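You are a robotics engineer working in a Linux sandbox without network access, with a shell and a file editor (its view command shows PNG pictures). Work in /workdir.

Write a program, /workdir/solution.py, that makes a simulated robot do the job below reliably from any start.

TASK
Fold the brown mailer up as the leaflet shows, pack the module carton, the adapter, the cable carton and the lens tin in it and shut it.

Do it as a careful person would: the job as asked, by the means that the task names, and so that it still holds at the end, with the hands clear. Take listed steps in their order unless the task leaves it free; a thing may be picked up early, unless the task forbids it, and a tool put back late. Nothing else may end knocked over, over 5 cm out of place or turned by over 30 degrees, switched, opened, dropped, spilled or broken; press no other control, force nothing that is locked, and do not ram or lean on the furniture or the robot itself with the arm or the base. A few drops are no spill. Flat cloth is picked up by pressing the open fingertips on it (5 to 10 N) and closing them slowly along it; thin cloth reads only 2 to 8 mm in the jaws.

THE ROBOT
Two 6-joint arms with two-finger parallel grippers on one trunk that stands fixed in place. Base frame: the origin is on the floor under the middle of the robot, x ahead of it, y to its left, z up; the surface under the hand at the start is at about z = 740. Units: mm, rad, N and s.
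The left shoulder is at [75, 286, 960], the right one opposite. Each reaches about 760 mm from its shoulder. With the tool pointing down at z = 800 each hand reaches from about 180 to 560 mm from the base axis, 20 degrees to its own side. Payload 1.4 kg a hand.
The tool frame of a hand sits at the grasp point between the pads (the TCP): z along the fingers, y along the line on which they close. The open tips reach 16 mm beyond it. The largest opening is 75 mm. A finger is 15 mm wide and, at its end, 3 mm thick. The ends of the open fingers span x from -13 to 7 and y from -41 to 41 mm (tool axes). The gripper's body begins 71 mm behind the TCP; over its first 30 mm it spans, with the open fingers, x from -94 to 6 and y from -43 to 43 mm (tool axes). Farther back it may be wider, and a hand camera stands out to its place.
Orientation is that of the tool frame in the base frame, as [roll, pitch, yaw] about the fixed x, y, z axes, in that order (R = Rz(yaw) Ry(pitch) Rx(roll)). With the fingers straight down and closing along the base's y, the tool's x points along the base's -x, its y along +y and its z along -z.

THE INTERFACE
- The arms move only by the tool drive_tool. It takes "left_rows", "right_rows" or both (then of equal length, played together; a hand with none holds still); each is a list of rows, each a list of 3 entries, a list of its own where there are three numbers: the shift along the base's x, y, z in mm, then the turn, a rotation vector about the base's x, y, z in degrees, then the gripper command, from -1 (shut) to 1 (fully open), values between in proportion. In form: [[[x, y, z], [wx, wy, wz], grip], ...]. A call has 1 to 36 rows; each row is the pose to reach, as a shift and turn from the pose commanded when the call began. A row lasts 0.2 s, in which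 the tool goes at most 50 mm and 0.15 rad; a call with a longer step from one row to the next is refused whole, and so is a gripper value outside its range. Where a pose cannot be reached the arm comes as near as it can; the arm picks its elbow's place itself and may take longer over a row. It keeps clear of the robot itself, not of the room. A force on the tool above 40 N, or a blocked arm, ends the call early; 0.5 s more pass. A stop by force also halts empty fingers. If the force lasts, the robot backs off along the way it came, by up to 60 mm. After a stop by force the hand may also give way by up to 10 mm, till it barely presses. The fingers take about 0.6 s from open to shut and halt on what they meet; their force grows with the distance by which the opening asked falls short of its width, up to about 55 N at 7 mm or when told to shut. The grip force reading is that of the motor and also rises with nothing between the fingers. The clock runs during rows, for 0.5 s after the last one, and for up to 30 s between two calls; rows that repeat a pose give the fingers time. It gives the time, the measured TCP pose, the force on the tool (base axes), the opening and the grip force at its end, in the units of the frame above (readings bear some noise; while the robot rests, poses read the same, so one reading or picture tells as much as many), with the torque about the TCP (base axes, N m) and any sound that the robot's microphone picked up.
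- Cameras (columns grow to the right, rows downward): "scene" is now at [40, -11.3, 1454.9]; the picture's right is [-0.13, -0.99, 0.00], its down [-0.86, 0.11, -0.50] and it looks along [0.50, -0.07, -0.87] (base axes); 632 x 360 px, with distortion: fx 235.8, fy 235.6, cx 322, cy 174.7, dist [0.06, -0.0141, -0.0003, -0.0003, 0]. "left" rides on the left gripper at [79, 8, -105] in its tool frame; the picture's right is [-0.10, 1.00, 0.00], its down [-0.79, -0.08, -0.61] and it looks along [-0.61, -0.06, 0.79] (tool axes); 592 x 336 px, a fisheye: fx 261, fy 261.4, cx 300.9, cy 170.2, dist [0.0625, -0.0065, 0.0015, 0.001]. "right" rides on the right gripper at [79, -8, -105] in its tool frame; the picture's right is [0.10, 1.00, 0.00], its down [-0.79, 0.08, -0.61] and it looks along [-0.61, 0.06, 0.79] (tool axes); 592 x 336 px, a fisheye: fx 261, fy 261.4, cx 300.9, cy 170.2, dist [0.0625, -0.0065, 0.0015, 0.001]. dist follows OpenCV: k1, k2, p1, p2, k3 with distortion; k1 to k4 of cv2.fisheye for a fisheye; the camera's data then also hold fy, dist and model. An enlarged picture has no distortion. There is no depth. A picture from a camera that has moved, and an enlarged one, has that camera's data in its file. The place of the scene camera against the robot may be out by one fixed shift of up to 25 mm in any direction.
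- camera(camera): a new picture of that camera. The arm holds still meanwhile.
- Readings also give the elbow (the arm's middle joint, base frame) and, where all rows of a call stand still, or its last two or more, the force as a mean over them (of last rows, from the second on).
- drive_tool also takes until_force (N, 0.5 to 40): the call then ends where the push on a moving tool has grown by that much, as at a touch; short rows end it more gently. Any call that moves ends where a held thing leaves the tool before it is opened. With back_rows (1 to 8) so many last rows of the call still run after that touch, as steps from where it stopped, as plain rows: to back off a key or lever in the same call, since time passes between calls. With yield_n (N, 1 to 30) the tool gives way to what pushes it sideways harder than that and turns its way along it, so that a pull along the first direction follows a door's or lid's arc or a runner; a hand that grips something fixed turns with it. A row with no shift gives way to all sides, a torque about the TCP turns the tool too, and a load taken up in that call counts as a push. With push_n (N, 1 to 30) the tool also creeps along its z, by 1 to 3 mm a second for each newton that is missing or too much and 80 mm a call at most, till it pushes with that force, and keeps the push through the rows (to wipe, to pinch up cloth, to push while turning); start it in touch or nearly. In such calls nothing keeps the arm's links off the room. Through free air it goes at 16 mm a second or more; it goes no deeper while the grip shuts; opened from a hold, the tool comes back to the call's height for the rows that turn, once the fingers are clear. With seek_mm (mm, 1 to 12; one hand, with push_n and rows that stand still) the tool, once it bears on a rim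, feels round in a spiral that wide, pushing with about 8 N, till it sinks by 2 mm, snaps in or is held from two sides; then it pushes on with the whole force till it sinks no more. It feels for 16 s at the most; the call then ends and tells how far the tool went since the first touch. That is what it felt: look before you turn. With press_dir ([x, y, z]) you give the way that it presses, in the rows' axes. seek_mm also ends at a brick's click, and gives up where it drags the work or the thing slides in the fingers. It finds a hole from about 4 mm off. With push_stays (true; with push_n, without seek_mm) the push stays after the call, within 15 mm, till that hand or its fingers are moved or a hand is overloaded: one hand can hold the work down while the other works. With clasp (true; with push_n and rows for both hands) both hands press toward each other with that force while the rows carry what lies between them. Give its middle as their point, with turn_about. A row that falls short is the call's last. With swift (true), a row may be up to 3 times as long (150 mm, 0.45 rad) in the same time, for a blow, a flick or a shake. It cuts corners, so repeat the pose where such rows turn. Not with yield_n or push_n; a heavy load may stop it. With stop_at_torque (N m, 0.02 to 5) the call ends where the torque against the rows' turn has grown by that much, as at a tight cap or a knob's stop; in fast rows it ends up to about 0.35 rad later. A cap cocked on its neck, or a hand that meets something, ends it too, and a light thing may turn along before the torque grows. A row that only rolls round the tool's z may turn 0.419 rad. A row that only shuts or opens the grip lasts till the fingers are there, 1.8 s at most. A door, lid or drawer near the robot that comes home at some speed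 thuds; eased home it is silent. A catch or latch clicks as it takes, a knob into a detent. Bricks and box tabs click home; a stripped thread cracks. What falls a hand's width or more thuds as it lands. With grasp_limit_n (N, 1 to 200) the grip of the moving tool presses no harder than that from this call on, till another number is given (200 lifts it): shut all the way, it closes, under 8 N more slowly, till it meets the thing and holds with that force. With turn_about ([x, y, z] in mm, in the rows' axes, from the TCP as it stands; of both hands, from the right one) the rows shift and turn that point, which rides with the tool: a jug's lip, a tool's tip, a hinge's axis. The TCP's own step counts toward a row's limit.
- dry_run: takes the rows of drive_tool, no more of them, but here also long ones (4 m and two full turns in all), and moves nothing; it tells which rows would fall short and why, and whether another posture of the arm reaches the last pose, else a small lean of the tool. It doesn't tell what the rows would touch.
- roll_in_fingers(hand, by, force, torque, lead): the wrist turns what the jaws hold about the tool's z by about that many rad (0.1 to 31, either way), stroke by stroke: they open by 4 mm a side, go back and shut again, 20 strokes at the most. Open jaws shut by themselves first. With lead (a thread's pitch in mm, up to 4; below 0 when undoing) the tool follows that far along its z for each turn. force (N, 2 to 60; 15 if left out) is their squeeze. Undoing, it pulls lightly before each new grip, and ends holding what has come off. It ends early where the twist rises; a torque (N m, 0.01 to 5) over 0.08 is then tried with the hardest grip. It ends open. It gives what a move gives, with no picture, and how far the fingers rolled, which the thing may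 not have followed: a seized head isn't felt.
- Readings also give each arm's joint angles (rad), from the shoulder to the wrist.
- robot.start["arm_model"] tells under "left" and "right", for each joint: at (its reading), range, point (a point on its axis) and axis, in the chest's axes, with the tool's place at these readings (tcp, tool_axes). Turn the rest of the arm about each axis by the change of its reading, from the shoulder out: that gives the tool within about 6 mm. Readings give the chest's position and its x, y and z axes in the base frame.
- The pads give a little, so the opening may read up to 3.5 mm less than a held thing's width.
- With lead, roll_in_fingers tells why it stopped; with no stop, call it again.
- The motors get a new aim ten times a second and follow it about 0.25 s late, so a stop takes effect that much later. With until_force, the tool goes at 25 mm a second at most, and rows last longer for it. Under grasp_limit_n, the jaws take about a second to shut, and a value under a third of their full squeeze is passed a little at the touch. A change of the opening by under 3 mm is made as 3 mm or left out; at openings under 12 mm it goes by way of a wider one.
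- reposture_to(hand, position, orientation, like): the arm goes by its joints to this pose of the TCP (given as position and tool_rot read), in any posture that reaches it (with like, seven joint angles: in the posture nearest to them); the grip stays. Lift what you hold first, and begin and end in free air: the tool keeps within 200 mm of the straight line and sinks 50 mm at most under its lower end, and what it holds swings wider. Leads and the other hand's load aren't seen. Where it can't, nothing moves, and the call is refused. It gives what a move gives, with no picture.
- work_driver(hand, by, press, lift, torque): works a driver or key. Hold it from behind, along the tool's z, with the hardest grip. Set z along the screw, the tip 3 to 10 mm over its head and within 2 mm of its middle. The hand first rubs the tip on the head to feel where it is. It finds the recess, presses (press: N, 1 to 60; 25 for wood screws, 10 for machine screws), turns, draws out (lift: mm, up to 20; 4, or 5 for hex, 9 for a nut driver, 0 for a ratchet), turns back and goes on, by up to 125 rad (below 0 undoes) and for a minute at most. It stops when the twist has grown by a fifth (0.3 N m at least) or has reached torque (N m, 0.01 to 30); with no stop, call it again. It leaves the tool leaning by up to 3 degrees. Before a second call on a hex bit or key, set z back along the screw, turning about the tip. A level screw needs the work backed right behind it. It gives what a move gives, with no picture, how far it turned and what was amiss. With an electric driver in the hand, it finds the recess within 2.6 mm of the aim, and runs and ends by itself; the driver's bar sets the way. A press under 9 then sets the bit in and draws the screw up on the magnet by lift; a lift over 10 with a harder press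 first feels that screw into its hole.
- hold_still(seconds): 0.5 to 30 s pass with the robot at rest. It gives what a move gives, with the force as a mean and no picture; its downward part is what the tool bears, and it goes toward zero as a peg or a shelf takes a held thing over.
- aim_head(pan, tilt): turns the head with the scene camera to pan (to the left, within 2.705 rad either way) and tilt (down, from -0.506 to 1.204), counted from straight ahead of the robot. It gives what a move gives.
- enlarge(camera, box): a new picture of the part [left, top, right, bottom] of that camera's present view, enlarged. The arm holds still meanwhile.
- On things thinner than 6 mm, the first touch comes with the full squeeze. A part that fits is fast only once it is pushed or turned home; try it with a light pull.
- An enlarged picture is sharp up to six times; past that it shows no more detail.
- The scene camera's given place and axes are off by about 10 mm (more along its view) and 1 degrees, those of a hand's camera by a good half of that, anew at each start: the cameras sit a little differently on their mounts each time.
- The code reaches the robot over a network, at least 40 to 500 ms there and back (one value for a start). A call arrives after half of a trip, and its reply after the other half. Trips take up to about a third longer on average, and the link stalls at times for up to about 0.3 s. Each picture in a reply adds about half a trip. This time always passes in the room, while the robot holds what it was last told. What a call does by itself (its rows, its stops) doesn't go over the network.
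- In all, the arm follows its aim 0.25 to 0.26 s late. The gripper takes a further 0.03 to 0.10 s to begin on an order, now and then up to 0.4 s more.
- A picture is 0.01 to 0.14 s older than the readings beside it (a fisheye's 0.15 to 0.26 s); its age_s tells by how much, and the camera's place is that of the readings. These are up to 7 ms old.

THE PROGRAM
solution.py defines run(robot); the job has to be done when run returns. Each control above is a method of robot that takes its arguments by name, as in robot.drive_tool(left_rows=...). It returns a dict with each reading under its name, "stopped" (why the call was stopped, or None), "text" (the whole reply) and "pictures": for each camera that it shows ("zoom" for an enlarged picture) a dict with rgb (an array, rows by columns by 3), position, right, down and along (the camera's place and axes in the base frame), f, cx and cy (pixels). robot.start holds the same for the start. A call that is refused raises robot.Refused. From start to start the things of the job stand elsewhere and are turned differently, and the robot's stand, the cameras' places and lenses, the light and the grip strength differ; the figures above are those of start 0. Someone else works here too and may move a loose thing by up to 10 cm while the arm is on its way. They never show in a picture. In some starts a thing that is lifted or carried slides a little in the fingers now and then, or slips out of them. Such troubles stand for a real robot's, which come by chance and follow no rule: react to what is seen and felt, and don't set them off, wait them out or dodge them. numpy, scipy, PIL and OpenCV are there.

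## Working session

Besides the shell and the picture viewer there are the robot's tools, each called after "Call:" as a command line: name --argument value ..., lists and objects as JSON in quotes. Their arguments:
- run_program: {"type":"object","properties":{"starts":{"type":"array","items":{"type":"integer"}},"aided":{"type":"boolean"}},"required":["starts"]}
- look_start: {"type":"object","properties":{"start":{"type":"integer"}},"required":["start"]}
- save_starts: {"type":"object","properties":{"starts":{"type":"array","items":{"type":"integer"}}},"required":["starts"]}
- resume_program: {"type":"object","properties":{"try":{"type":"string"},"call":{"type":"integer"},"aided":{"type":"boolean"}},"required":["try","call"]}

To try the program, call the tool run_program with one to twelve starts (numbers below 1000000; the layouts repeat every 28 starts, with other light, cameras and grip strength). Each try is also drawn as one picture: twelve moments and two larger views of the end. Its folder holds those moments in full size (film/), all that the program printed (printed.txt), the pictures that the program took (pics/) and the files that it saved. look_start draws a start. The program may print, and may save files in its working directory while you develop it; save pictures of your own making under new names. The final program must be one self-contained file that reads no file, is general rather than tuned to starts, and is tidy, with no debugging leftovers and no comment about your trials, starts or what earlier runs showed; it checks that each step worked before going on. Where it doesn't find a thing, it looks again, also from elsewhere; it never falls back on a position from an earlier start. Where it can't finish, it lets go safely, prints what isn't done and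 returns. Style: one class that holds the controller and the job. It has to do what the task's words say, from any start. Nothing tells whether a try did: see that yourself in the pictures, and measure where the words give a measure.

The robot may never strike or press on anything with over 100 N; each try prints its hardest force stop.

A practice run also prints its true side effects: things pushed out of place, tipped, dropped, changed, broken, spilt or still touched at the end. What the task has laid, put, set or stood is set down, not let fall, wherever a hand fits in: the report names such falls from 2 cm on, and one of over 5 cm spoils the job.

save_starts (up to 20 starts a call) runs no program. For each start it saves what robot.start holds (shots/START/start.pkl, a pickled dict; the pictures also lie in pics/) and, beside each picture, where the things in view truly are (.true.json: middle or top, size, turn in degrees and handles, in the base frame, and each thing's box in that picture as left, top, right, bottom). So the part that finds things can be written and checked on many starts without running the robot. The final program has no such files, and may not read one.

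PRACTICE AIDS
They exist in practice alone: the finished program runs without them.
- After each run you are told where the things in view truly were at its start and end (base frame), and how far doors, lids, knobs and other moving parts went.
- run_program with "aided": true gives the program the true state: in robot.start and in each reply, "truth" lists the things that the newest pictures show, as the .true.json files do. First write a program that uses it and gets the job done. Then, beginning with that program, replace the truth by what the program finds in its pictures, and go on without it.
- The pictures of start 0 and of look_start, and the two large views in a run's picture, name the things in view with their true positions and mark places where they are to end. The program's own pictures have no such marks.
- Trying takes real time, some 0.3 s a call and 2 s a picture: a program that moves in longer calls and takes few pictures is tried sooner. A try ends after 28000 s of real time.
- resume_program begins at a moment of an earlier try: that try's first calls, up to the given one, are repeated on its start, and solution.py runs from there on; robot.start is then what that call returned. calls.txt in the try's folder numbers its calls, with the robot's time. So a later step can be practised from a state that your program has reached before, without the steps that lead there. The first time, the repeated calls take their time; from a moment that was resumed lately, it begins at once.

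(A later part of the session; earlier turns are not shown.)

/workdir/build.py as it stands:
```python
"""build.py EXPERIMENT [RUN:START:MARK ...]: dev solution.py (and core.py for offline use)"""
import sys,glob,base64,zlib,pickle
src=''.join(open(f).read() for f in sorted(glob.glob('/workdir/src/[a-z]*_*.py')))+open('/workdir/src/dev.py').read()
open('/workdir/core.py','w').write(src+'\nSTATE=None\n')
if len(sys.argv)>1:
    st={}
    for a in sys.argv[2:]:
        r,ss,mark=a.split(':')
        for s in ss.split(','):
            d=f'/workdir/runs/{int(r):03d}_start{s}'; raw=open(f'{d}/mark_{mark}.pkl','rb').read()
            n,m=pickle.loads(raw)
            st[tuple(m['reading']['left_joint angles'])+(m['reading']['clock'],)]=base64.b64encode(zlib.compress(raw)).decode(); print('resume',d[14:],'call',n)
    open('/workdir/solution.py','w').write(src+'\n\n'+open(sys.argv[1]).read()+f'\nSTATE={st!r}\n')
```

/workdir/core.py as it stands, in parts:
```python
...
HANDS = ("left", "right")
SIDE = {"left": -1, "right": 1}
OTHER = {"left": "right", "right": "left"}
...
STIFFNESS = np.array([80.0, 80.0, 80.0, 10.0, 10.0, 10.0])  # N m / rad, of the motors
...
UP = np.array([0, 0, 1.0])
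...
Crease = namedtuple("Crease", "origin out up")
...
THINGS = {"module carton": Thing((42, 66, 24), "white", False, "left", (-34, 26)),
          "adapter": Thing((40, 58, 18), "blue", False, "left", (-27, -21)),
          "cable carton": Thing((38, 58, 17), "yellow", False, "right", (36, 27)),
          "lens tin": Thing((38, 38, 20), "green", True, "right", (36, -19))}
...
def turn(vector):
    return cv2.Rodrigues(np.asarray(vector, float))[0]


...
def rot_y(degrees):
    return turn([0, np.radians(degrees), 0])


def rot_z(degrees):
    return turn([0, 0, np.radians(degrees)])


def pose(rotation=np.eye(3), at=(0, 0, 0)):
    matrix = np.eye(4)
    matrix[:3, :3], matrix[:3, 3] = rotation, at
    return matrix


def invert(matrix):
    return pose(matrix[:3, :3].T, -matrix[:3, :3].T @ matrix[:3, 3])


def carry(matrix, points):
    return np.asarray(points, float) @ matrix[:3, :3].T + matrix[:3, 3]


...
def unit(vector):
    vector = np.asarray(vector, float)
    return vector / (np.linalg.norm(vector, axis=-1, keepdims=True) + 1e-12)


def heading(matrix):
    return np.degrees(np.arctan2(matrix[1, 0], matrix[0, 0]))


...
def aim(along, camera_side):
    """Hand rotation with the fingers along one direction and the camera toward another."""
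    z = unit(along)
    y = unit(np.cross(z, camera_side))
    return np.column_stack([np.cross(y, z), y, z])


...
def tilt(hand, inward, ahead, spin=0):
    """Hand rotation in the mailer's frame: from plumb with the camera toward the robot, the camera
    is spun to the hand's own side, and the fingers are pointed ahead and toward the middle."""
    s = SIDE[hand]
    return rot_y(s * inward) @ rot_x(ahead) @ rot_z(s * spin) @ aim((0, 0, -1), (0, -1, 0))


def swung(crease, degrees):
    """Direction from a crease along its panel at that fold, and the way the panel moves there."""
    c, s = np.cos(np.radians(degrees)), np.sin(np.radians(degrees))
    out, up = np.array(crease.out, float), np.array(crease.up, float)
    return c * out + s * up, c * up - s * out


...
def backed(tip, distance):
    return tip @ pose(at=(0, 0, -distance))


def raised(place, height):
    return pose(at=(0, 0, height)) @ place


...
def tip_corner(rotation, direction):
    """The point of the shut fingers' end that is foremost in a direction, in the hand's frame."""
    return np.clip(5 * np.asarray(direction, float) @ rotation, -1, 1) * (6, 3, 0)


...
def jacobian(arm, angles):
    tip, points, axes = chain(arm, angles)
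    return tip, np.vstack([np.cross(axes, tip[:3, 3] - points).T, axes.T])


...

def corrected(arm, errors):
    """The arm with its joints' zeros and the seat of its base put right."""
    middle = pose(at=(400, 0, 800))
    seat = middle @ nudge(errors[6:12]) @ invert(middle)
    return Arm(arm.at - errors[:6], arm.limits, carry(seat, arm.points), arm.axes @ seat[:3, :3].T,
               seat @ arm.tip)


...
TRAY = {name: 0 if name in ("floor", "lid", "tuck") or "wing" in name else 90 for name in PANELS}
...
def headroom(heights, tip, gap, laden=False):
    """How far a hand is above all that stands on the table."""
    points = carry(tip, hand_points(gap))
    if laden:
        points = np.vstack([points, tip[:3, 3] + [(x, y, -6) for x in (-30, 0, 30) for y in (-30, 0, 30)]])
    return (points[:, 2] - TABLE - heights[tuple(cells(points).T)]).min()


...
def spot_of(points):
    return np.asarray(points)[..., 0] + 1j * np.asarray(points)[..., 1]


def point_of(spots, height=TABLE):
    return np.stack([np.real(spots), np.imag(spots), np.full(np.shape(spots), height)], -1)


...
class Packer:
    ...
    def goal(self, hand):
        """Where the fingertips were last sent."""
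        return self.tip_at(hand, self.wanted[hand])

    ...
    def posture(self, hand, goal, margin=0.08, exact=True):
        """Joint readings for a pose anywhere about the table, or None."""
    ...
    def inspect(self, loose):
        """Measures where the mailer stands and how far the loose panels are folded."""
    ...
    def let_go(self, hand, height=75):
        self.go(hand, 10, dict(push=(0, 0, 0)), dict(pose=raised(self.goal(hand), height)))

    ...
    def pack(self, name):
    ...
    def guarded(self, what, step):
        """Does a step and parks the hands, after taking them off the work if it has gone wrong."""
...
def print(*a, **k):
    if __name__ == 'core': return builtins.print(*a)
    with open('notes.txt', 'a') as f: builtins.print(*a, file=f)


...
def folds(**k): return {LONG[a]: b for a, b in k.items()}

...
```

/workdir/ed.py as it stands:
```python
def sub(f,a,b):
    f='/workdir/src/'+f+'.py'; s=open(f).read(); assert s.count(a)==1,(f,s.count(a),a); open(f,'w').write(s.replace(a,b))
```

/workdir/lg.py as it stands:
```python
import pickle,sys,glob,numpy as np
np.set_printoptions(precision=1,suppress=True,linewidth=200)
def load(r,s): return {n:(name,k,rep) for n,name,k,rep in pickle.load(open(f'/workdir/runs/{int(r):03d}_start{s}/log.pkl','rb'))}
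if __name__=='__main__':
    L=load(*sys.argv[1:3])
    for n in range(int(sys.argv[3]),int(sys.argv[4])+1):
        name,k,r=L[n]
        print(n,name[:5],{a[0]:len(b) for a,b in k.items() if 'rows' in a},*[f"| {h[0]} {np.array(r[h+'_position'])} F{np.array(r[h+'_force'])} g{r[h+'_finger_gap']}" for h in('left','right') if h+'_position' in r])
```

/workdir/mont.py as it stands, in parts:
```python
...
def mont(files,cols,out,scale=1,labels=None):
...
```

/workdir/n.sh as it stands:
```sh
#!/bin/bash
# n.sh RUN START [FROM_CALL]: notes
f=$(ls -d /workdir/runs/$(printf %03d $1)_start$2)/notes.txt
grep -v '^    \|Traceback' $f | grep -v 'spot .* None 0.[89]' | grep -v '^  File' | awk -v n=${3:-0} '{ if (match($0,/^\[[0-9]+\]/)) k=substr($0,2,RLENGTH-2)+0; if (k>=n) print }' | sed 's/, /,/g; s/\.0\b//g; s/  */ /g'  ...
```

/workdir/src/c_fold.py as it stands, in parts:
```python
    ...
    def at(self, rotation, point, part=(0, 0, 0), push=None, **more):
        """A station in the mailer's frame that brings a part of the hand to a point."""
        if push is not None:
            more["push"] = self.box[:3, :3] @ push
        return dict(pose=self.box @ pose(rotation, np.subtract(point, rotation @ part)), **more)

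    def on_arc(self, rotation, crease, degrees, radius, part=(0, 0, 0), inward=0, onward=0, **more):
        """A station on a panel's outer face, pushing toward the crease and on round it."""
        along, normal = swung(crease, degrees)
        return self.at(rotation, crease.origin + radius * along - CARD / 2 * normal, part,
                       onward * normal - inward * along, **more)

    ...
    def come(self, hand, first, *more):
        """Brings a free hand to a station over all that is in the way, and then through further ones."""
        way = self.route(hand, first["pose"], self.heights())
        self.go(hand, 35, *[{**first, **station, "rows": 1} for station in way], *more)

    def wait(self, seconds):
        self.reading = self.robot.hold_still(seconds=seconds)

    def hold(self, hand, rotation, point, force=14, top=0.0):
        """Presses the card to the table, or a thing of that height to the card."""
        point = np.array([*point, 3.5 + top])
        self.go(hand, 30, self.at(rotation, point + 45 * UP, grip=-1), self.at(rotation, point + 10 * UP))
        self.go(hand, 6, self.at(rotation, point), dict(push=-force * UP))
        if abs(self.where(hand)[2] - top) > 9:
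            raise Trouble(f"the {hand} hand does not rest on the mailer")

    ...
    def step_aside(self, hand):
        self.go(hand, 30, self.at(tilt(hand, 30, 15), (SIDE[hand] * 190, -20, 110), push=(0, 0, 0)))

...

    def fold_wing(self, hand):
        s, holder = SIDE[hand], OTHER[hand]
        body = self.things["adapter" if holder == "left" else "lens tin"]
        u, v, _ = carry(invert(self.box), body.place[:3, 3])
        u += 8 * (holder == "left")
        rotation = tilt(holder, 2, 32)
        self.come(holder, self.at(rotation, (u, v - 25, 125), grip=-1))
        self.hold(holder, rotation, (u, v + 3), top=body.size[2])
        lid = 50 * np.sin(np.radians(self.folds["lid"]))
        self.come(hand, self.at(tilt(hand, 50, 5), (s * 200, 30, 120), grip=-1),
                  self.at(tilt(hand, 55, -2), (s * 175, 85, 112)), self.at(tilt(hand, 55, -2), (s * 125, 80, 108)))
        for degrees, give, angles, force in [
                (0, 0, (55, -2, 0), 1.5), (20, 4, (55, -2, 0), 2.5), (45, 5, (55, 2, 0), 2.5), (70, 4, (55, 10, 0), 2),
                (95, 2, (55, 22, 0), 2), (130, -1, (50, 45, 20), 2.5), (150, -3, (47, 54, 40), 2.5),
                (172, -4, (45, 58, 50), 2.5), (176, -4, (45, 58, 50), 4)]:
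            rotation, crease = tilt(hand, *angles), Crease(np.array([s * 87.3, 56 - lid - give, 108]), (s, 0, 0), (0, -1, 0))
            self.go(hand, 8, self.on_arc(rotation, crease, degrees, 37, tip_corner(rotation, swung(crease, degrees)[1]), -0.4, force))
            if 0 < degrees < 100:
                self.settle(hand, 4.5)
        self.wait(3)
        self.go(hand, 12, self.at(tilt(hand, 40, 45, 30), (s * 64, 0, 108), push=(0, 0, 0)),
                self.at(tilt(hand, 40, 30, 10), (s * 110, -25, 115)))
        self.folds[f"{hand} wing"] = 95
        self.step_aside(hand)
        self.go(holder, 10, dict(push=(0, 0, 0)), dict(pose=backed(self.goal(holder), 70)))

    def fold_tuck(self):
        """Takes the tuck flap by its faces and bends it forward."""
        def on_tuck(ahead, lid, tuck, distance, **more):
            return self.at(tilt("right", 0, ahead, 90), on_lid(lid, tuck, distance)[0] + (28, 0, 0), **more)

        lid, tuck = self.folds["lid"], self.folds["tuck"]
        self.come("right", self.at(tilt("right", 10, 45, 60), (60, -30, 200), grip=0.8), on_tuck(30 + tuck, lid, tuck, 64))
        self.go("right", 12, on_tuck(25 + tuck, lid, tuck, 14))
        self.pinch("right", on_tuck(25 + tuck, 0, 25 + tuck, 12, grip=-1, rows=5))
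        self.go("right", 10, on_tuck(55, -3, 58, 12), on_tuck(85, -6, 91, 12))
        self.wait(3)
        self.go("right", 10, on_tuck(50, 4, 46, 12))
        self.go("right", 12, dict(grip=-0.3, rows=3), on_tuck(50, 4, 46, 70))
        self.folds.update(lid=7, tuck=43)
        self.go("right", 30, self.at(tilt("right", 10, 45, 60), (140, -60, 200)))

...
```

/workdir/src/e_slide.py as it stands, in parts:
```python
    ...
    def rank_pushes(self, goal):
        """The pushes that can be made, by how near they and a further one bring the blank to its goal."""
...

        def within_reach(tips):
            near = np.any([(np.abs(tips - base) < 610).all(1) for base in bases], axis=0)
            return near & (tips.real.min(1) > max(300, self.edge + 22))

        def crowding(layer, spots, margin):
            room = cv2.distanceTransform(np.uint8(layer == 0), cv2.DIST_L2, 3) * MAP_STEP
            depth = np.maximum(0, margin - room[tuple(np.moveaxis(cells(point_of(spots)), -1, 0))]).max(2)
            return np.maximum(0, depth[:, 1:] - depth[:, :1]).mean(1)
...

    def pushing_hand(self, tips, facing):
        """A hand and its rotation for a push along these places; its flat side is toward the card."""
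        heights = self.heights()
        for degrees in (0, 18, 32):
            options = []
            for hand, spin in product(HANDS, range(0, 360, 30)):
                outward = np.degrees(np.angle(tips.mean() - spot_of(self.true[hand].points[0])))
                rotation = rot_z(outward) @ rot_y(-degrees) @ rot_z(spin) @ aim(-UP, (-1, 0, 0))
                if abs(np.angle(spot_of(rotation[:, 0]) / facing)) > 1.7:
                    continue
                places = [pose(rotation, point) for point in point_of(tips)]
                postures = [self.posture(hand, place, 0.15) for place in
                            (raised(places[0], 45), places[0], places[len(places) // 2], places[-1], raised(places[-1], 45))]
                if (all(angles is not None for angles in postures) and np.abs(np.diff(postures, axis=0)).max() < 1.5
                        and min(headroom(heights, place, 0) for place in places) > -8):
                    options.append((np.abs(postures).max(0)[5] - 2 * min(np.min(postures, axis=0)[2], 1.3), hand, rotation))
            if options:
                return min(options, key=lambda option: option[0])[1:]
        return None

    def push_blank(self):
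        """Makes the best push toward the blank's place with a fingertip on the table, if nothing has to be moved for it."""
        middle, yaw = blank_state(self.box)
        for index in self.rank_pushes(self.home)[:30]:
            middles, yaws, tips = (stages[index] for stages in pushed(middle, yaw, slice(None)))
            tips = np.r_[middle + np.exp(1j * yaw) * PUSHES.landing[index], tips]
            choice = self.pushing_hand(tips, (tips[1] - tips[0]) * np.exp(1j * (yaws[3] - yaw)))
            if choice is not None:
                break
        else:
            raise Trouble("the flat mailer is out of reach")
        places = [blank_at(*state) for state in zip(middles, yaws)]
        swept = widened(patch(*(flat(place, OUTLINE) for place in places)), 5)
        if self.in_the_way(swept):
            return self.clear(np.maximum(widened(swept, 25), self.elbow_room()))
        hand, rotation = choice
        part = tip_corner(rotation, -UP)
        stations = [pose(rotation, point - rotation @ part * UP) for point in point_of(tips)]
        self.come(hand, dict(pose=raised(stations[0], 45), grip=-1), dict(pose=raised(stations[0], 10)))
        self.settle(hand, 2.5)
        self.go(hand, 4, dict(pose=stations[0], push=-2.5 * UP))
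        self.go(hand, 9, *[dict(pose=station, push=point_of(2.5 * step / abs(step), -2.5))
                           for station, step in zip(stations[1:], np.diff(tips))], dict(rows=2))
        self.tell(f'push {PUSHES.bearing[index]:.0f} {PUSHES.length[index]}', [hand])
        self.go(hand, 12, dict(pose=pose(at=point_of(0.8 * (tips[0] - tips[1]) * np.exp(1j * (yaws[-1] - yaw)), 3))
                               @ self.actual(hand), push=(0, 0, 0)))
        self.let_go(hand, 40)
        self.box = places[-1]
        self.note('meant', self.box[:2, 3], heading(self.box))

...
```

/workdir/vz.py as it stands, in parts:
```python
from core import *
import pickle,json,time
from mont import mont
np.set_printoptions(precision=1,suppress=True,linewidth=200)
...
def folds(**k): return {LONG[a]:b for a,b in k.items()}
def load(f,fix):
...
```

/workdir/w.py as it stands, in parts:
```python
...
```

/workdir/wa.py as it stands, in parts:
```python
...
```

Call:
resume_program --try "066_start4" --call 395 --aided true

```text
start 4: the program ran to its end; ended at 1025 s after 91 calls; force stops 0; side effects: none; picture: runs/070_start4/film.png
truly, at the start (base frame, mm): brown mailer middle [469.0, -13.0, 741.0], turned -95.0 degrees; module carton middle [560.0, 412.0, 752.0], turned -91.0 degrees; brown mailer inside top [473.0, -14.0, 743.0], turned -95.0 degrees; adapter middle [460.0, 298.0, 749.0], turned -128.0 degrees; cable carton middle [516.0, -383.0, 748.0], turned 75.0 degrees; lens tin middle [606.0, -279.0, 750.0], turned -121.0 degrees; brown mailer left front ear middle [395.0, 113.0, 741.0], turned to -0.0 degrees (shut 90.0, open 0.0); brown mailer left inner wall middle [486.0, 177.0, 741.0], turned to 0.0 degrees (shut 90.0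, open 0.0); brown mailer left wall top middle [483.0, 146.0, 741.0], turned to 0.0 degrees (shut 90.0, open 0.0); brown mailer left outer wall middle [480.0, 114.0, 741.0], turned to -0.0 degrees (shut 90.0, open 0.0); brown mailer front wall middle [384.0, -6.0, 741.0], turned to 0.0 degrees (shut 90.0, open 0.0); brown mailer left back ear middle [563.0, 98.0, 741.0], turned to 0.0 degrees (shut 90.0, open 0.0); brown mailer back wall middle [554.0, -21.0, 741.0], turned to -0.0 degrees (shut 90.0, open 0.0); brown mailer right front ear middle [374.0, -125.0, 741.0], turned to -0.0 degrees (shut 90.0, open 0.0); brown mailer left lid wing middle [648.0, 79.0, 741.0], turned to 0.0 degrees (shut 90.0, open 0.0); brown mailer right inner wall middle [451.0, -204.0, 741.0], turned to 0.0 degrees (shut 90.0, open 0.0)
truly, at the end (base frame, mm): brown mailer middle [414.0, -11.0, 741.0], turned -87.0 degrees; module carton middle [438.0, 31.0, 755.0], turned -177.0 degrees; brown mailer inside top [418.0, -11.0, 743.0], turned -87.0 degrees; adapter middle [388.0, 19.0, 752.0], turned 3.0 degrees; cable carton middle [445.0, -46.0, 751.0], turned -176.0 degrees; lens tin middle [395.0, -51.0, 753.0], turned -121.0 degrees; power lead middle [455.0, 507.0, 742.0]; power lead middle [455.0, 602.0, 742.0]; brown mailer right wall top middle [420.0, -106.0, 800.0], turned to 83.3 degrees (shut 90.0, open 0.0); brown mailer right front ear middle [388.0, -108.0, 769.0], turned to 89.5 degrees (shut 90.0, open 0.0); brown mailer left wall top middle [409.0, 84.0, 799.0], turned to 94.1 degrees (shut 90.0, open 0.0); brown mailer left front ear middle [377.0, 82.0, 769.0], turned to 89.5 degrees (shut 90.0, open 0.0); brown mailer right outer wall middle [420.0, -109.0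, 771.0], turned to 89.6 degrees (shut 90.0, open 0.0); power plug middle [569.0, 483.0, 746.0], turned -90.0 degrees; brown mailer right inner wall middle [420.0, -102.0, 772.0], turned to 96.0 degrees (shut 90.0, open 0.0); brown mailer left outer wall middle [408.0, 87.0, 771.0], turned to 89.6 degrees (shut 90.0, open 0.0)
truly, parts that move: brown mailer left front ear turns from 90 (shut) to 0 (open) degrees: -0 at the start, -0 to 90 on the way, 89.5 at the end; brown mailer left inner wall turns from 90 (shut) to 0 (open) degrees: 0 at the start, 0 to 96 on the way, 86.4 at the end; brown mailer left wall top turns from 90 (shut) to 0 (open) degrees: 0 at the start, 0 to 94.1 on the way, 94.1 at the end; brown mailer left outer wall turns from 90 (shut) to 0 (open) degrees: -0 at the start, -0 to 90.5 on the way, 89.6 at the end; brown mailer front wall turns from 90 (shut) to 0 (open) degrees: 0 at the start, 0 to 89.5 on the way, 89.3 at the end; brown mailer left back ear turns from 90 (shut) to 0 (open) degrees: 0 at the start, 0 to 0 on the way, 0 at the end; brown mailer back wall turns from 90 (shut) to 0 (open) degrees: -0 at the start, -0 to 91.3 on the way, 91 at the end; brown mailer right front ear turns from 90 (shut) to 0 (open) degrees: -0 at the start, -0 to 89.5 on the way, 89.5 at the end
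real time 149 cpu 11
```

```bash
cd /workdir; ./n.sh 69 7; ./n.sh 70 4; python3 wa.py 66 7 packing_the_lens_tin 449 450 lW,L;  cp runs/066_start7/mark_packing_the_lens_tin.pkl runs/069_start7/; python3 wa.py 69 7 packing_the_lens_tin 449 482 lW,L,B
```

```text
[475] inspect 839 [406.93,8.58] -89.8 L=1/-1 lW=7/4
[503] inspect 863 [406.07,8.1] -90.57 L=0/-1 lW=8/5
[535] inspect 861 [411.22,4.33] -93.93 L=0/-1 lW=9/6
[565] inspect 829 [412.22,1.33] -96.83 L=0/-1 lW=10/8
[577] inspect 854 [405,-2.77] -90.12 
[611] inspect 856 [404.96,-3.77] -90.72 L=1/-1 lW=75/75
<run_path>.Trouble: folding the left wing did not succeed in 5 tries

[419] inspect 864 [430.6,-11.1] -88.48 L=2/0 lW=104/100
MARK folding_the_left_wing call 419 clock 886.2
[440] inspect 823 [423.55,-9.29] -86.98 L=0/-1 rW=100/100
MARK folding_the_right_wing call 440 clock 929.2
[456] inspect 711 [423.29,-10.07] -86.58 L=5/2 K=44/47
[466] near: K=94 L=34 lW=99 rW=100 box[414,-9,741] -87 t0 | r at[10,-11,129] err[0,5,3] F[1,-1,4]
[468] both 47: K=112 L=44 | r at[10,-14,99] err[0,1,1] F[-1,-2,4]
[469] both 53: K=116 L=51 | r at[11,-16,91] err[1,2,1] F[-1,1,5]
[470] both 61: L=58 | r at[11,-20,82] err[1,0,1] F[-1,1,5]
[476] both 72: K=112 L=71 box[414,-10,741] -87 t0 | r at[11,-26,71] err[1,-3,-4] F[0,-1,1]
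[476] entered 72: | r at[11,-26,71] err[1,-3,-4] F[0,-1,1]
[478] pressed 94: K=88 L=91 lW=99 rT=83 rW=100 box[414,-11,741] -87 t0
[483] inspect 1041 [422.89,-11.59] -86.71 L=98/91 K=108/88
[485] side view 90
MARK shutting_the_lid call 486 clock 1025.2
[486] end: rT=83
449 r [52,-52,120] F[2,-2,0] L=-2 y-89 
450 r [40,-23,30] F[-1,1,2] L=-2 y-89 
449 r [38,-52,120] F[-2,2,1] L=-2 B=89 y-89 
450 r [40,-23,30] F[0,0,2] L=-2 B=89 y-89 
451 r [40,-26,22] F[-1,-1,16] L=-2 B=89 y-89 
452 l [-127,75,99] F[0,-2,0] lW=-0 B=89 y-89 
453 l [-127,55,99] F[-2,7,-1] lW=8 B=91 y-89 
454 l [-127,36,98] F[-1,3,-1] lW=7 B=91 y-89 
455 l [-126,31,99] F[-2,3,-2] lW=9 y-89 
456 l [-125,36,101] F[-1,-2,-5] lW=8 B=91 y-89 
457 l [-126,43,105] F[0,0,-3] lW=4 B=90 y-90 
458 l [-113,23,108] F[-3,7,-3] lW=4 y-90 
459 l [-115,23,110] F[0,1,-1] lW=4 B=90 y-90 
460 l [-116,28,108] F[0,-2,1] lW=4 y-90 
461 l [-101,17,108] F[-1,2,-1] lW=4 y-90 
462 l [-104,19,106] F[0,1,0] lW=4 y-90 
463 l [-88,15,105] F[0,4,-1] lW=4 y-90 
464 l [-86,23,110] F[0,0,0] lW=4 y-90 
465 l [-62,24,109] F[0,1,2] lW=4 L=-2 y-90 
466 l [-55,40,112] F[-1,0,4] lW=4 L=-2 y-90 
467 l [-50,52,111] F[-1,-1,-2] lW=4 L=-2 y-90 
468 l [-54,58,111] F[-1,-2,5] lW=4 L=-2 y-90 
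469 lW=4 L=-2 y-90 
470 l [-115,-30,110] F[0,-1,-3] lW=4 B=90 y-90 
471 l [-193,-26,104] F[2,-6,1] lW=4 L=-1 B=90 y-90 
472 r [42,-61,81] F[0,1,-1] lW=4 L=-1 y-90 
473 l [-402,-150,213] F[0,2,0] r [405,-165,222] F[0,1,-1] lW=4 y-90 
476 r [39,-52,124] F[5,-4,-1] L=-1 B=90 y-90 
477 r [41,-24,30] F[-1,0,1] L=-1 B=90 y-90 
478 r [40,-27,21] F[-1,1,15] L=-1 B=90 y-90 
479 l [-124,77,101] F[-2,8,-2] lW=4 B=90 y-90 
480 l [-124,58,101] F[-1,4,0] lW=13 B=90 y-90 
481 l [-124,38,98] F[-1,4,-1] lW=8 y-90 
482 l [-123,37,101] F[-2,0,-1] lW=7 y-90 
```

```bash
cd /workdir && python3 - <<'E'
import re
s=open('src/c_fold.py').read()
a=s.index('    def fold_wing(self, hand):'); b=s.index('    def fold_tuck(self):')
s=s[:a]+'''    def fold_wing(self, hand):
        """Hooks the wing's edge with the side of a finger, whose tip then lays the wing on the lid."""
        def behind(degrees, radius, up_finger, angles, force):
            rotation, hinge = tilt(hand, *angles), 56 - 55 * np.sin(np.radians(self.folds["lid"]))
            crease = Crease(np.array([s * 87.3, hinge, 112 + 0.5 * up_finger]), (s, 0, 0), (0, -1, 0))
            part = tip_corner(rotation, swung(crease, degrees)[1]) * (1, 1 + up_finger / 22, 1) - up_finger * UP
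            return self.on_arc(rotation, crease, degrees, radius, part, 0, force)

        s, holder = SIDE[hand], OTHER[hand]
        body = self.things["adapter" if holder == "left" else "lens tin"]
        u, v, _ = carry(invert(self.box), body.place[:3, 3]) + (8 * (holder == "left"), 0, 0)
        self.come(holder, self.at(tilt(holder, 2, 32), (u, v - 25, 125), grip=-1))
        self.hold(holder, tilt(holder, 2, 32), (u, v + 3), top=body.size[2])
        self.come(hand, self.at(tilt(hand, 50, 15), (s * 200, 30, 120), grip=-1), self.at(tilt(hand, 55, 15), (s * 165, 85, 114)))
        self.go(hand, 12, behind(-22, 52, 22, (55, 15, 0), 0))
        self.go(hand, 7, *[behind(*station) for station in [
            (0, 48, 22, (55, 18, 0), 1.5), (20, 48, 22, (55, 30, 5), 2.5), (45, 48, 22, (50, 45, 20), 2.5),
            (68, 48, 20, (47, 54, 40), 2.5), (95, 34, 0, (47, 54, 40), 2.5), (125, 35, 0, (47, 54, 40), 2.5),
            (150, 36, 0, (47, 54, 40), 2.5), (172, 37, 0, (45, 58, 50), 3), (180, 37, 0, (45, 58, 50), 4)]])
        self.wait(3)
        self.go(hand, 12, self.at(tilt(hand, 40, 45, 30), (s * 64, 0, 108), push=(0, 0, 0)),
                self.at(tilt(hand, 40, 30, 10), (s * 110, -25, 115)))
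        self.folds[f"{hand} wing"] = 95
        self.step_aside(hand)
        self.go(holder, 10, dict(push=(0, 0, 0)), dict(pose=backed(self.goal(holder), 70)))

'''+s[b:]
open('src/c_fold.py','w').write(s)
E
cat > x.py <<'E'
def experiment(p):
    go = p.go
    def stepwise(hand, speed, *st):
        if len(st) < 8: return go(hand, speed, *st)
        for x in st: go(hand, speed, x)
    p.go = stepwise
    for hand in HANDS:
        wing = f"{hand} wing"
        p.guarded(wing, lambda: p.fold_wing(hand)); p.inspect({"lid": (-20, 30), wing: (0, 125)})
E
python3 build.py x.py 66:24,4,7,5,13,1:packing_the_lens_tin >/dev/null
```

```text
(no output)
```

Call:
resume_program --try "066_start7" --call 448 --aided true

```text
start 7: the program ran to its end; ended at 1081 s after 93 calls; force stops 0; side effects: none; picture: runs/071_start7/film.png
truly, at the start (base frame, mm): brown mailer middle [457.0, -149.0, 741.0], turned -82.0 degrees; module carton middle [434.0, 144.0, 752.0], turned 95.0 degrees; brown mailer inside top [461.0, -148.0, 743.0], turned -82.0 degrees; adapter middle [546.0, 165.0, 749.0], turned -14.0 degrees; cable carton middle [726.0, -362.0, 748.0], turned -165.0 degrees; lens tin middle [604.0, -345.0, 750.0], turned -71.0 degrees; power lead middle [455.0, 452.0, 742.0]; power lead middle [455.0, 357.0, 742.0]; brown mailer right front ear middle [390.0, -279.0, 741.0], turned to -0.0 degrees (shut 90.0, open 0.0); power plug middle [569.0, 428.0, 746.0], turned -90.0 degrees; power plug middle [569.0, 382.0, 746.0], turned -90.0 degrees; power plug middle [569.0, 477.0, 746.0], turned -90.0 degrees; power plug middle [569.0, 333.0, 746.0], turned -90.0 degrees; power plug middle [569.0, 525.0, 746.0], turned -90.0 degrees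; brown mailer right inner wall middle [483.0, -338.0, 741.0], turned to 0.0 degrees (shut 90.0, open 0.0); brown mailer right wall top middle [479.0, -307.0, 741.0], turned to 0.0 degrees (shut 90.0, open 0.0)
truly, at the end (base frame, mm): brown mailer middle [408.0, 10.0, 741.0], turned -87.0 degrees; module carton middle [430.0, 49.0, 755.0], turned 2.0 degrees; brown mailer inside top [412.0, 10.0, 743.0], turned -87.0 degrees; adapter middle [385.0, 43.0, 752.0], turned 2.0 degrees; cable carton middle [435.0, -25.0, 751.0], turned 5.0 degrees; lens tin middle [388.0, -31.0, 753.0], turned -56.0 degrees; power lead middle [455.0, 452.0, 742.0]; power lead middle [455.0, 357.0, 742.0]; brown mailer left wall top middle [402.0, 105.0, 800.0], turned to 81.0 degrees (shut 90.0, open 0.0); brown mailer left lid wing middle [440.0, 98.0, 856.0], turned to 92.1 degrees (shut 90.0, open 0.0); power plug middle [569.0, 428.0, 746.0], turned -90.0 degrees; power plug middle [569.0, 382.0, 746.0], turned -90.0 degrees; brown mailer left outer wall middle [402.0, 109.0, 771.0], turned to 89.6 degrees (shut 90.0, open 0.0); power plug middle [569.0, 477.0, 746.0], turned -90.0 degrees; power plug middle [569.0, 333.0, 746.0], turned -90.0 degrees; brown mailer left inner wall middle [403.0, 101.0, 772.0], turned to 98.2 degrees (shut 90.0, open 0.0)
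truly, parts that move: brown mailer right front ear turns from 90 (shut) to 0 (open) degrees: -0 at the start, -0 to 89.5 on the way, 89.5 at the end; brown mailer right inner wall turns from 90 (shut) to 0 (open) degrees: 0 at the start, 0 to 98.6 on the way, 98.4 at the end; brown mailer right wall top turns from 90 (shut) to 0 (open) degrees: 0 at the start, 0 to 80.8 on the way, 80.8 at the end; brown mailer left lid wing turns from 90 (shut) to 0 (open) degrees: -0.2 at the start, -0.2 to 160.2 on the way, 92.1 at the end; brown mailer left wall top turns from 90 (shut) to 0 (open) degrees: 80.9 at the start, 80.9 to 81 on the way, 81 at the end; brown mailer left front ear turns from 90 (shut) to 0 (open) degrees: 89.5 at the start, 89.5 to 89.5 on the way, 89.5 at the end; brown mailer left outer wall turns from 90 (shut) to 0 (open) degrees: 89.6 at the start, 89.6 to 89.6 on the way, 89.6 at the end; brown mailer right lid wing turns from 90 (shut) to 0 (open) degrees: -0.9 at the start, -0.9 to 172 on the way, 99.9 at the end
real time 82 cpu 6
```

```bash
cd /workdir && ./n.sh 71 7; cp runs/066_start7/mark_packing_the_lens_tin.pkl runs/071_start7/; python3 wa.py 71 7 packing_the_lens_tin 452 488 lW,rW,L
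```

```text
[494] inspect 814 [405.17,10] -88.58 L=0/-1 lW=92/92
[541] inspect 721 moved [396.46,12.35] -86.57 L=1/-1 rW=106/100
452 r [346,-97,192] F[0,0,1] lW=-0 rW=-1 y-89 
453 r [328,-81,184] F[1,-4,-2] rW=-1 L=-2 y-89 
454 r [304,-67,177] F[2,-3,-1] rW=-1 L=-2 y-89 
455 r [279,-55,171] F[1,-3,-1] rW=-1 L=-2 y-89 
456 r [255,-45,165] F[2,-3,1] rW=-1 L=-2 y-89 
457 r [226,-36,159] F[-1,1,2] rW=-1 L=-2 y-89 
458 r [197,-33,153] F[-1,3,1] rW=-1 L=-2 y-89 
459 r [166,-31,150] F[1,0,1] rW=-1 L=-2 y-89 
460 r [137,-31,142] F[1,-1,0] rW=-1 L=-2 y-89 
461 r [104,-35,135] F[-2,4,1] rW=-1 L=-2 y-89 
462 r [72,-40,127] F[-3,3,0] rW=-1 L=-2 y-89 
463 r [41,-51,118] F[2,-2,0] rW=-1 L=-2 y-89 
464 r [42,-24,32] F[0,1,2] rW=-1 L=-2 y-89 
465 r [41,-27,21] F[0,-1,15] rW=-1 L=-2 y-89 
466 l [-386,-121,202] F[-2,0,0] rW=-1 L=-2 y-89 
467 l [-371,-101,194] F[0,2,0] rW=-1 L=-2 y-89 
468 l [-354,-79,184] F[1,-5,-1] rW=-1 L=-2 y-89 
469 l [-336,-61,175] F[0,-1,0] rW=-1 L=-2 y-89 
470 l [-317,-45,165] F[1,-2,1] rW=-1 L=-2 y-89 
471 l [-298,-28,155] F[0,-1,2] rW=-1 L=-2 y-89 
472 l [-279,-14,147] F[-1,0,1] rW=-1 L=-2 y-89 
473 l [-261,-3,136] F[2,-4,1] rW=-1 L=-2 y-89 
474 l [-242,7,129] F[-2,4,0] rW=-1 L=-1 y-89 
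475 l [-223,13,118] F[-3,3,-1] lW=-0 rW=-1 L=-1 y-89 
476 l [-205,20,110] F[0,-3,1] lW=-0 rW=-1 L=-1 y-89 
477 l [-169,77,107] F[0,-6,2] lW=-0 rW=-1 L=-1 y-89 
478 l [-120,81,109] F[0,-5,2] lW=-0 y-89 
479 l [-122,60,106] F[2,-1,0] lW=7 y-89 
480 l [-121,45,104] F[-1,-1,1] lW=18 y-89 
481 l [-118,34,107] F[-2,3,2] lW=38 y-89 
482 l [-104,23,110] F[-1,3,-1] lW=62 y-89 
483 l [-92,20,110] F[-2,1,2] lW=77 y-89 
484 l [-78,26,108] F[-4,-3,1] lW=106 L=-0 y-89 
485 l [-71,33,98] F[-3,-1,1] lW=123 L=-3 y-89 
486 l [-60,44,102] F[-1,-3,3] lW=150 L=-4 y-89 
487 l [-61,53,104] F[-1,-3,0] lW=160 L=-6 y-89 
488 lW=160 L=-6 y-89 
```

```bash
cd /workdir && python3 - <<'E'
from lg import load
L=load(71,7); last=None
for n,(name,k,r) in L.items():
    m=[x for x in r.get('truth',[]) if x['name']=='brown mailer']
    if m:
        c=(round(m[0]['centre'][0]),round(m[0]['centre'][1]),round(m[0]['yaw']))
        if c!=last: print(n,[a[0]+str(len(b)) for a,b in k.items() if 'rows' in a],c,end='; ')
        last=c
E
python3 wa.py 71 7 packing_the_lens_tin 522 538 rW,L
```

```text
449 ['r1'] (417, 8, -89); 538 ['l10'] (408, 10, -87); 522 r [217,22,125] F[1,-1,3] rW=-1 L=-1 y-89 
523 r [199,29,118] F[0,0,3] rW=-1 L=-1 y-89 
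524 r [162,85,115] F[2,1,1] rW=-1 L=-1 y-89 
525 r [113,87,115] F[1,3,0] rW=-1 L=-1 y-89 
526 r [119,66,111] F[0,6,0] rW=4 y-89 
527 r [119,52,110] F[2,5,2] rW=13 y-89 
528 r [114,39,112] F[2,4,0] rW=41 y-89 
529 r [98,28,117] F[2,3,3] rW=68 y-89 
530 r [89,27,117] F[3,0,2] rW=85 L=3 y-89 
531 r [72,32,112] F[4,-2,0] rW=118 L=-4 y-89 
532 r [58,39,111] F[4,-5,1] rW=146 L=-4 y-89 
533 r [56,57,114] F[5,-4,2] rW=167 L=-7 y-89 
534 r [55,64,117] F[1,-4,1] rW=172 L=-8 y-89 
535 rW=172 L=-8 y-89 
536 r [110,-25,117] F[-2,2,-2] rW=100 y-89 
537 r [190,-20,109] F[-1,-5,0] L=-2 y-89 
538 l [-34,-68,70] F[3,3,0] rW=100 L=-1 y-87 
```

```bash
cd /workdir && python3 - <<'E'
from ed import sub
sub('c_fold','''        self.come(holder, self.at(tilt(holder, 2, 32), (u, v - 25, 125), grip=-1))
        self.hold(holder, tilt(holder, 2, 32), (u, v + 3), top=body.size[2])
''','''        self.come(holder, self.at(tilt(holder, 2, 26), (u, -50, 125), grip=-1))
        self.hold(holder, tilt(holder, 2, 26), (u, min(v + 6, -18)), top=body.size[2])
''')
sub('c_fold','''(45, 48, 22, (50, 45, 20), 2.5),
            (68, 48, 20, (47, 54, 40), 2.5), (95, 34, 0, (47, 54, 40), 2.5), (125, 35, 0, (47, 54, 40), 2.5),
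            (150, 36, 0, (47, 54, 40), 2.5), (172, 37, 0, (45, 58, 50), 3), (180, 37, 0, (45, 58, 50), 4)]])''','''(45, 48, 19, (50, 45, 20), 2.5),
            (68, 48, 15, (47, 54, 40), 2.5), (95, 36, 0, (47, 54, 40), 2.5), (125, 37, 0, (47, 54, 40), 2.5),
            (150, 38, 0, (47, 54, 40), 2.5), (172, 38, 0, (45, 58, 50), 3.5), (180, 38, 0, (45, 58, 50), 4.5)]])''')
sub('c_fold','''        self.go(holder, 10, dict(push=(0, 0, 0)), dict(pose=backed(self.goal(holder), 70)))
''','''        self.let_go(holder, 55)
        self.go(holder, 25, self.at(tilt(holder, 2, 26), (u, -50, 125)))
''')
E
cat t.py | head -60
```

```text
from off2 import *
import g3
for x0,y0,yaw in [(350,0,-90),(365,20,-86),(365,-20,-94),(435,20,-86),(435,-20,-94),(435,-20,-86),(435,20,-94),(445,0,-90)]:
    p=make(21); p.box=pose(rot_z(yaw),(x0,y0,741.5)); p.clutter=p.clutter*0; p.park(); p.mark=p.wait=lambda *a:None; p.inspect=lambda l:None
    p.things={n:b._replace(place=p.box@slide(*THINGS[n].berth,90)) for n,b in p.things.items()}; keep=p.things; p.things={}
    p.pinch=lambda h,*s:p.go(h,8,*s); p.withdraw=lambda:1/0
    old=p.send; log=[]
    def send(steps,sq):
        old(steps,sq); cmd={h:(p.sent[h],p.grip[h],inverse(p.arms[h],p.sent[h],p.wanted[h],0)) for h in HANDS}
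        f=[x.name+':'+str(x.lineno) for x in __import__('traceback').extract_stack() if 'core' in x.filename and x.name not in('go','move','attempt','<lambda>','fold_tray','close_mailer')][-1]
        if any(v[2] is None for v in cmd.values()): log.append(f'{f} NOIK'); return
        gap=g3.hands_gap(cmd); bg=min(g3.body_gap(h,*v) for h,v in cmd.items()); el=min(p.wanted[h][2] for h in HANDS)
        if gap<28 or bg<15 or el<0.35: log.append(f'{f} gap {gap:.0f} body {bg:.0f} elbow {el:.2f}')
    p.send=send
    try: p.fold_tray(); p.things=keep; p.close_mailer(); r='ok'
    except Exception as e: r=repr(e)
    print(x0,y0,yaw,r,round(p.rows*0.2),log)
```

```bash
cd /workdir && python3 build.py && cat off2.py && python3 - <<'E'
s=open('t.py').read()
s=s.replace("p.withdraw=lambda:1/0","p.withdraw=lambda:1/0; p.strayed=lambda:False; p.inspect_lid=lambda:None; lw=p.lock_wall; p.lock_wall=lambda h:(lw(h),setattr(p,'clicks',p.clicks+1))")
s=s.replace("'close_mailer')","'close_mailer','guarded','<module>')")
open('t.py','w').write(s)
E
python3 t.py 2>&1 | grep -v '^\[' | cut -c1-400
```

```text
"""offline: planning of staging / sliding / packing on stored views"""
from vz import *
import core,sys,g3
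def make(s):
    n,d=pickle.load(open(f'runs/055_start{s}/mark_cal.pkl','rb'))
    p=Packer.__new__(Packer); p.__dict__.update(d); p.arms={h:Arm(*a) for h,a in p.arms.items()}; p.true={h:Arm(*a) for h,a in p.true.items()}; revive(p)
    class R: n=0; truth=[]; known={}; fresh={}
    p.robot=R(); out=pickle.load(open(f'runs/055_start{s}/views.pkl','rb')); views=[View(*out[2][1]),View(*out[1][1])]; paints=[paint_map(v.rgb) for v in views]
    for name,t in THINGS.items(): p.things[name]=max((find_thing(v,P,t,(200,-620),(600,1240)) for v,P in zip(views,paints)),key=lambda f:f[0])[1]
    p.draw_map(views,paints); p.rows=0; p.trace=[]
    def send(steps,squeeze):
        p.rows+=len(steps)+3
        for h in steps[0]:
            p.sent[h],p.grip[h]=steps[-1][h]; q=np.zeros(7); q[JOINTS]=p.wanted[h]; p.reading[h+'_joint angles']=q
            p.trace+=[st[h][0][:3,3] for st in steps]
    p.send=send; p.survey=p.park; p.find_blank=lambda:None; p.spot=lambda n,b,h=None:b; p.holds=lambda *a:True; p.tell=lambda *a,**k:None; p.settle=lambda *a:None
    rng=np.random.default_rng(s); p.was=p.box
    def inspect(loose):
        a,b=blank_state(p.was),blank_state(p.box); d=b[0]-a[0]; t=np.radians(wrap(np.degrees(b[1]-a[1]))); m=np.hypot(abs(d),140*t)
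        n=rng.normal(size=3)*(0.1*m+1.5); p.box=p.was=blank_at(b[0]+n[0]+1j*n[1],b[1]+n[2]/140); p.path.append(p.box)
    p.inspect=inspect; p.path=[]
    return p
def picture(p,first,goal):
    im=np.dstack([p.bare*120,p.bare*160,p.bare*120]).astype(np.uint8); im[p.clutter>0]=(0,0,200); im[p.clutter>20]=(0,0,100)
    def poly(P,c): cv2.polylines(im,[cells(P)[:,::-1].copy()],True,c,1)
    poly(flat(first[0],OUTLINE),(0,120,200)); poly(flat(p.box,OUTLINE),(0,220,255)); poly(flat(p.box,both_sides(HALF_ELBOW_ROOM)),(200,200,200))
    for b in p.path[:-1]: poly(flat(b,OUTLINE),(60,90,60))
    for b in first[1].values(): poly(body_corners(b)[0],(255,0,0))
    for b in goal.values(): poly(body_corners(b)[0],(255,255,255))
    return im[::-1,::-1]
if __name__=='__main__':
    ims=[]
    for s in map(int,sys.argv[1:]):
        p=make(s); first=(p.box,dict(p.things)); t0=time.time(); print('start',s,'edge',p.edge); staged={}
        try:
            p.place_blank(); staged=dict(p.things); print('  cpu',round(time.time()-t0),'sim',p.rows*0.2); p.folds=dict(TRAY)
            for name in THINGS: p.trace=[]; p.pack(name); print('  packed',name,'top',round(max(t[2] for t in p.trace[:-25])-740))
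        except Trouble as e: print('TROUBLE',e)
        print('  cpu',round(time.time()-t0),'sim',p.rows*0.2); ims.append(picture(p,first,staged or p.things))
    mont(ims,3,'tmp/a.png',0.9,sys.argv[1:])
350 0 -90 ok 454 []
365 20 -86 ok 456 []
365 -20 -94 ok 451 []
435 20 -86 ok 459 ['come:1151 gap 398 body 49 elbow 0.32', 'raise_back_wall:1304 gap 291 body 41 elbow 0.32', 'come:1151 gap 203 body 43 elbow 0.33', 'come:1151 gap 144 body 68 elbow 0.32']
435 -20 -94 ok 456 ['square_walls:1365 gap 259 body 51 elbow 0.32']
435 -20 -86 ok 456 ['come:1151 gap 403 body 48 elbow 0.32', 'raise_back_wall:1304 gap 297 body 44 elbow 0.32', 'come:1151 gap 205 body 44 elbow 0.32']
435 20 -94 ok 454 ['square_walls:1365 gap 264 body 52 elbow 0.32', 'come:1151 gap 135 body 68 elbow 0.32', 'swing_lid:1533 gap 130 body 62 elbow 0.32']
445 0 -90 ok 459 ['come:1151 gap 398 body 49 elbow 0.32', 'raise_back_wall:1304 gap 293 body 44 elbow 0.32']
```

```bash
cd /workdir && python3 - <<'E'
from ed import sub
sub('a_head','''def corrected(arm, errors):''','''def digging(arm, angles, way):
    """How many newtons a drag of one newton adds to the push of a fingertip that slides this way on the table."""
    jac = jacobian(arm, angles)[1][:3]
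    give = jac / STIFFNESS @ jac[2]
    return way @ give / give[2]


def corrected(arm, errors):''')
sub('e_slide','''        def within_reach(tips):
            near = np.any([(np.abs(tips - base) < 610).all(1) for base in bases], axis=0)
            return near & (tips.real.min(1) > max(300, self.edge + 22))
''','''        def within_reach(tips):
            near = np.zeros(len(tips), bool)
            for base in bases:
                outward = np.cos(np.angle((tips[:, -1] - tips[:, 0]) / (tips[:, -1] - base)))
                near |= np.abs(tips - base).max(1) < np.interp(outward, (0.2, 0.45, 0.8), (610, 520, 470))
            return near & (tips.real.min(1) > max(300, self.edge + 22))
''')
s=open('src/e_slide.py').read()
a=s.index('    def pushing_hand('); b=s.index('    def push_blank(')
s=s[:a]+'''    def pushing_hand(self, tips, facing):
        """A hand and its rotation for a push along these places. Its flat side is toward the card,
        and it leans so that the fingertip does not dig into the table."""
        heights, points = self.heights(), point_of(tips)
        ways = unit(np.gradient(points, axis=0))
        for reaching, trailing in [(0, 10), (0, 0), (0, 20), (18, 10), (18, 0), (32, 0)]:
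            options = []
            for hand, spin in product(HANDS, range(0, 360, 30)):
                outward = np.degrees(np.angle(tips.mean() - spot_of(self.true[hand].points[0])))
                rotation = (turn(np.radians(trailing) * np.cross(UP, ways[4])) @ rot_z(outward) @ rot_y(-reaching)
                            @ rot_z(spin) @ aim(-UP, (-1, 0, 0)))
                places, postures = [pose(rotation, point) for point in points], []
                if (abs(np.angle(spot_of(rotation[:, 0]) / facing)) > 1.7
                        or min(headroom(heights, place, 0) for place in places) < -8):
                    continue
                for index, height in [(-1, 45), (-1, 0), (4, 0), (0, 0), (0, 45)]:
                    postures.append(self.posture(hand, raised(places[index], height), 0.15))
                    if postures[-1] is None or digging(self.true[hand], postures[-1], ways[index]) > 0.5 + height:
                        break
                else:
                    if np.abs(np.diff(postures, axis=0)).max() < 1.5:
                        options.append((np.abs(postures).max(0)[5] - 2 * min(np.min(postures, axis=0)[2], 1.3), hand, rotation))
            if options:
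                return min(options, key=lambda option: option[0])[1:]
        return None

'''+s[b:]
s=s.replace("self.rank_pushes(self.home)[:30]","self.rank_pushes(self.home)[:60]")
open('src/e_slide.py','w').write(s)
s=open('off2.py').read()
s=s.replace("p.inspect=inspect; p.path=[]","p.inspect=inspect; p.path=[]; p.calibrate=lambda s:None; p.mark=p.note=lambda *a:None; p.withdraw=lambda:None")
s=s.replace("print('  cpu',round(time.time()-t0),'sim',p.rows*0.2); p.folds=dict(TRAY)","p.folds=dict(TRAY)").replace("            for name in THINGS: p.trace=[]; p.pack(name); print('  packed',name,'top',round(max(t[2] for t in p.trace[:-25])-740))\n","")
s=s.replace("print('start',s,'edge',p.edge); ","").replace("print('  cpu',round(time.time()-t0),'sim',p.rows*0.2)","print('start',s,'edge',p.edge,'yaw',round(heading(first[0])),'pushes',len(p.path),'cpu',round(time.time()-t0),'sim',round(p.rows*0.2))").replace("    mont(ims","    #mont(ims")
open('off2.py','w').write(s)
E
python3 build.py; ls runs | grep 055; nproc; (for s in $(ls runs | grep 055 | sed 's/055_start//'); do echo $s; done) | OMP_NUM_THREADS=1 xargs -P 6 -n 1 timeout 500 python3 off2.py 2>&1 | cut -c1-200
```

```text
055_start1
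055_start12
055_start13
055_start15
055_start21
055_start24
055_start5
055_start7
2
start 12 edge 265.0 yaw -28 pushes 3 cpu 5 sim 69
start 24 edge 227.5 yaw -35 pushes 4 cpu 9 sim 109
Traceback (most recent call last):
  File "/workdir/off2.py", line 34, in <module>
    p=make(s); first=(p.box,dict(p.things)); t0=time.time(); staged={}
  File "/workdir/off2.py", line 8, in make
    p.robot=R(); out=pickle.load(open(f'runs/055_start{s}/views.pkl','rb')); views=[View(*out[2][1]),View(*out[1][1])]; paints=[paint_map(v.rgb) for v in views]
                                 ~~~~^^^^^^^^^^^^^^^^^^^^^^^^^^^^^^^^^^^^^
FileNotFoundError: [Errno 2] No such file or directory: 'runs/055_start7/views.pkl'
start 15 edge 280.0 yaw -70 pushes 5 cpu 11 sim 98
start 21 edge 270.0 yaw -108 pushes 4 cpu 10 sim 90
start 13 edge 317.5 yaw 37 pushes 8 cpu 15 sim 157
start 5 edge 262.5 yaw 162 pushes 5 cpu 7 sim 113
start 1 edge 330.0 yaw 57 pushes 8 cpu 15 sim 226
```

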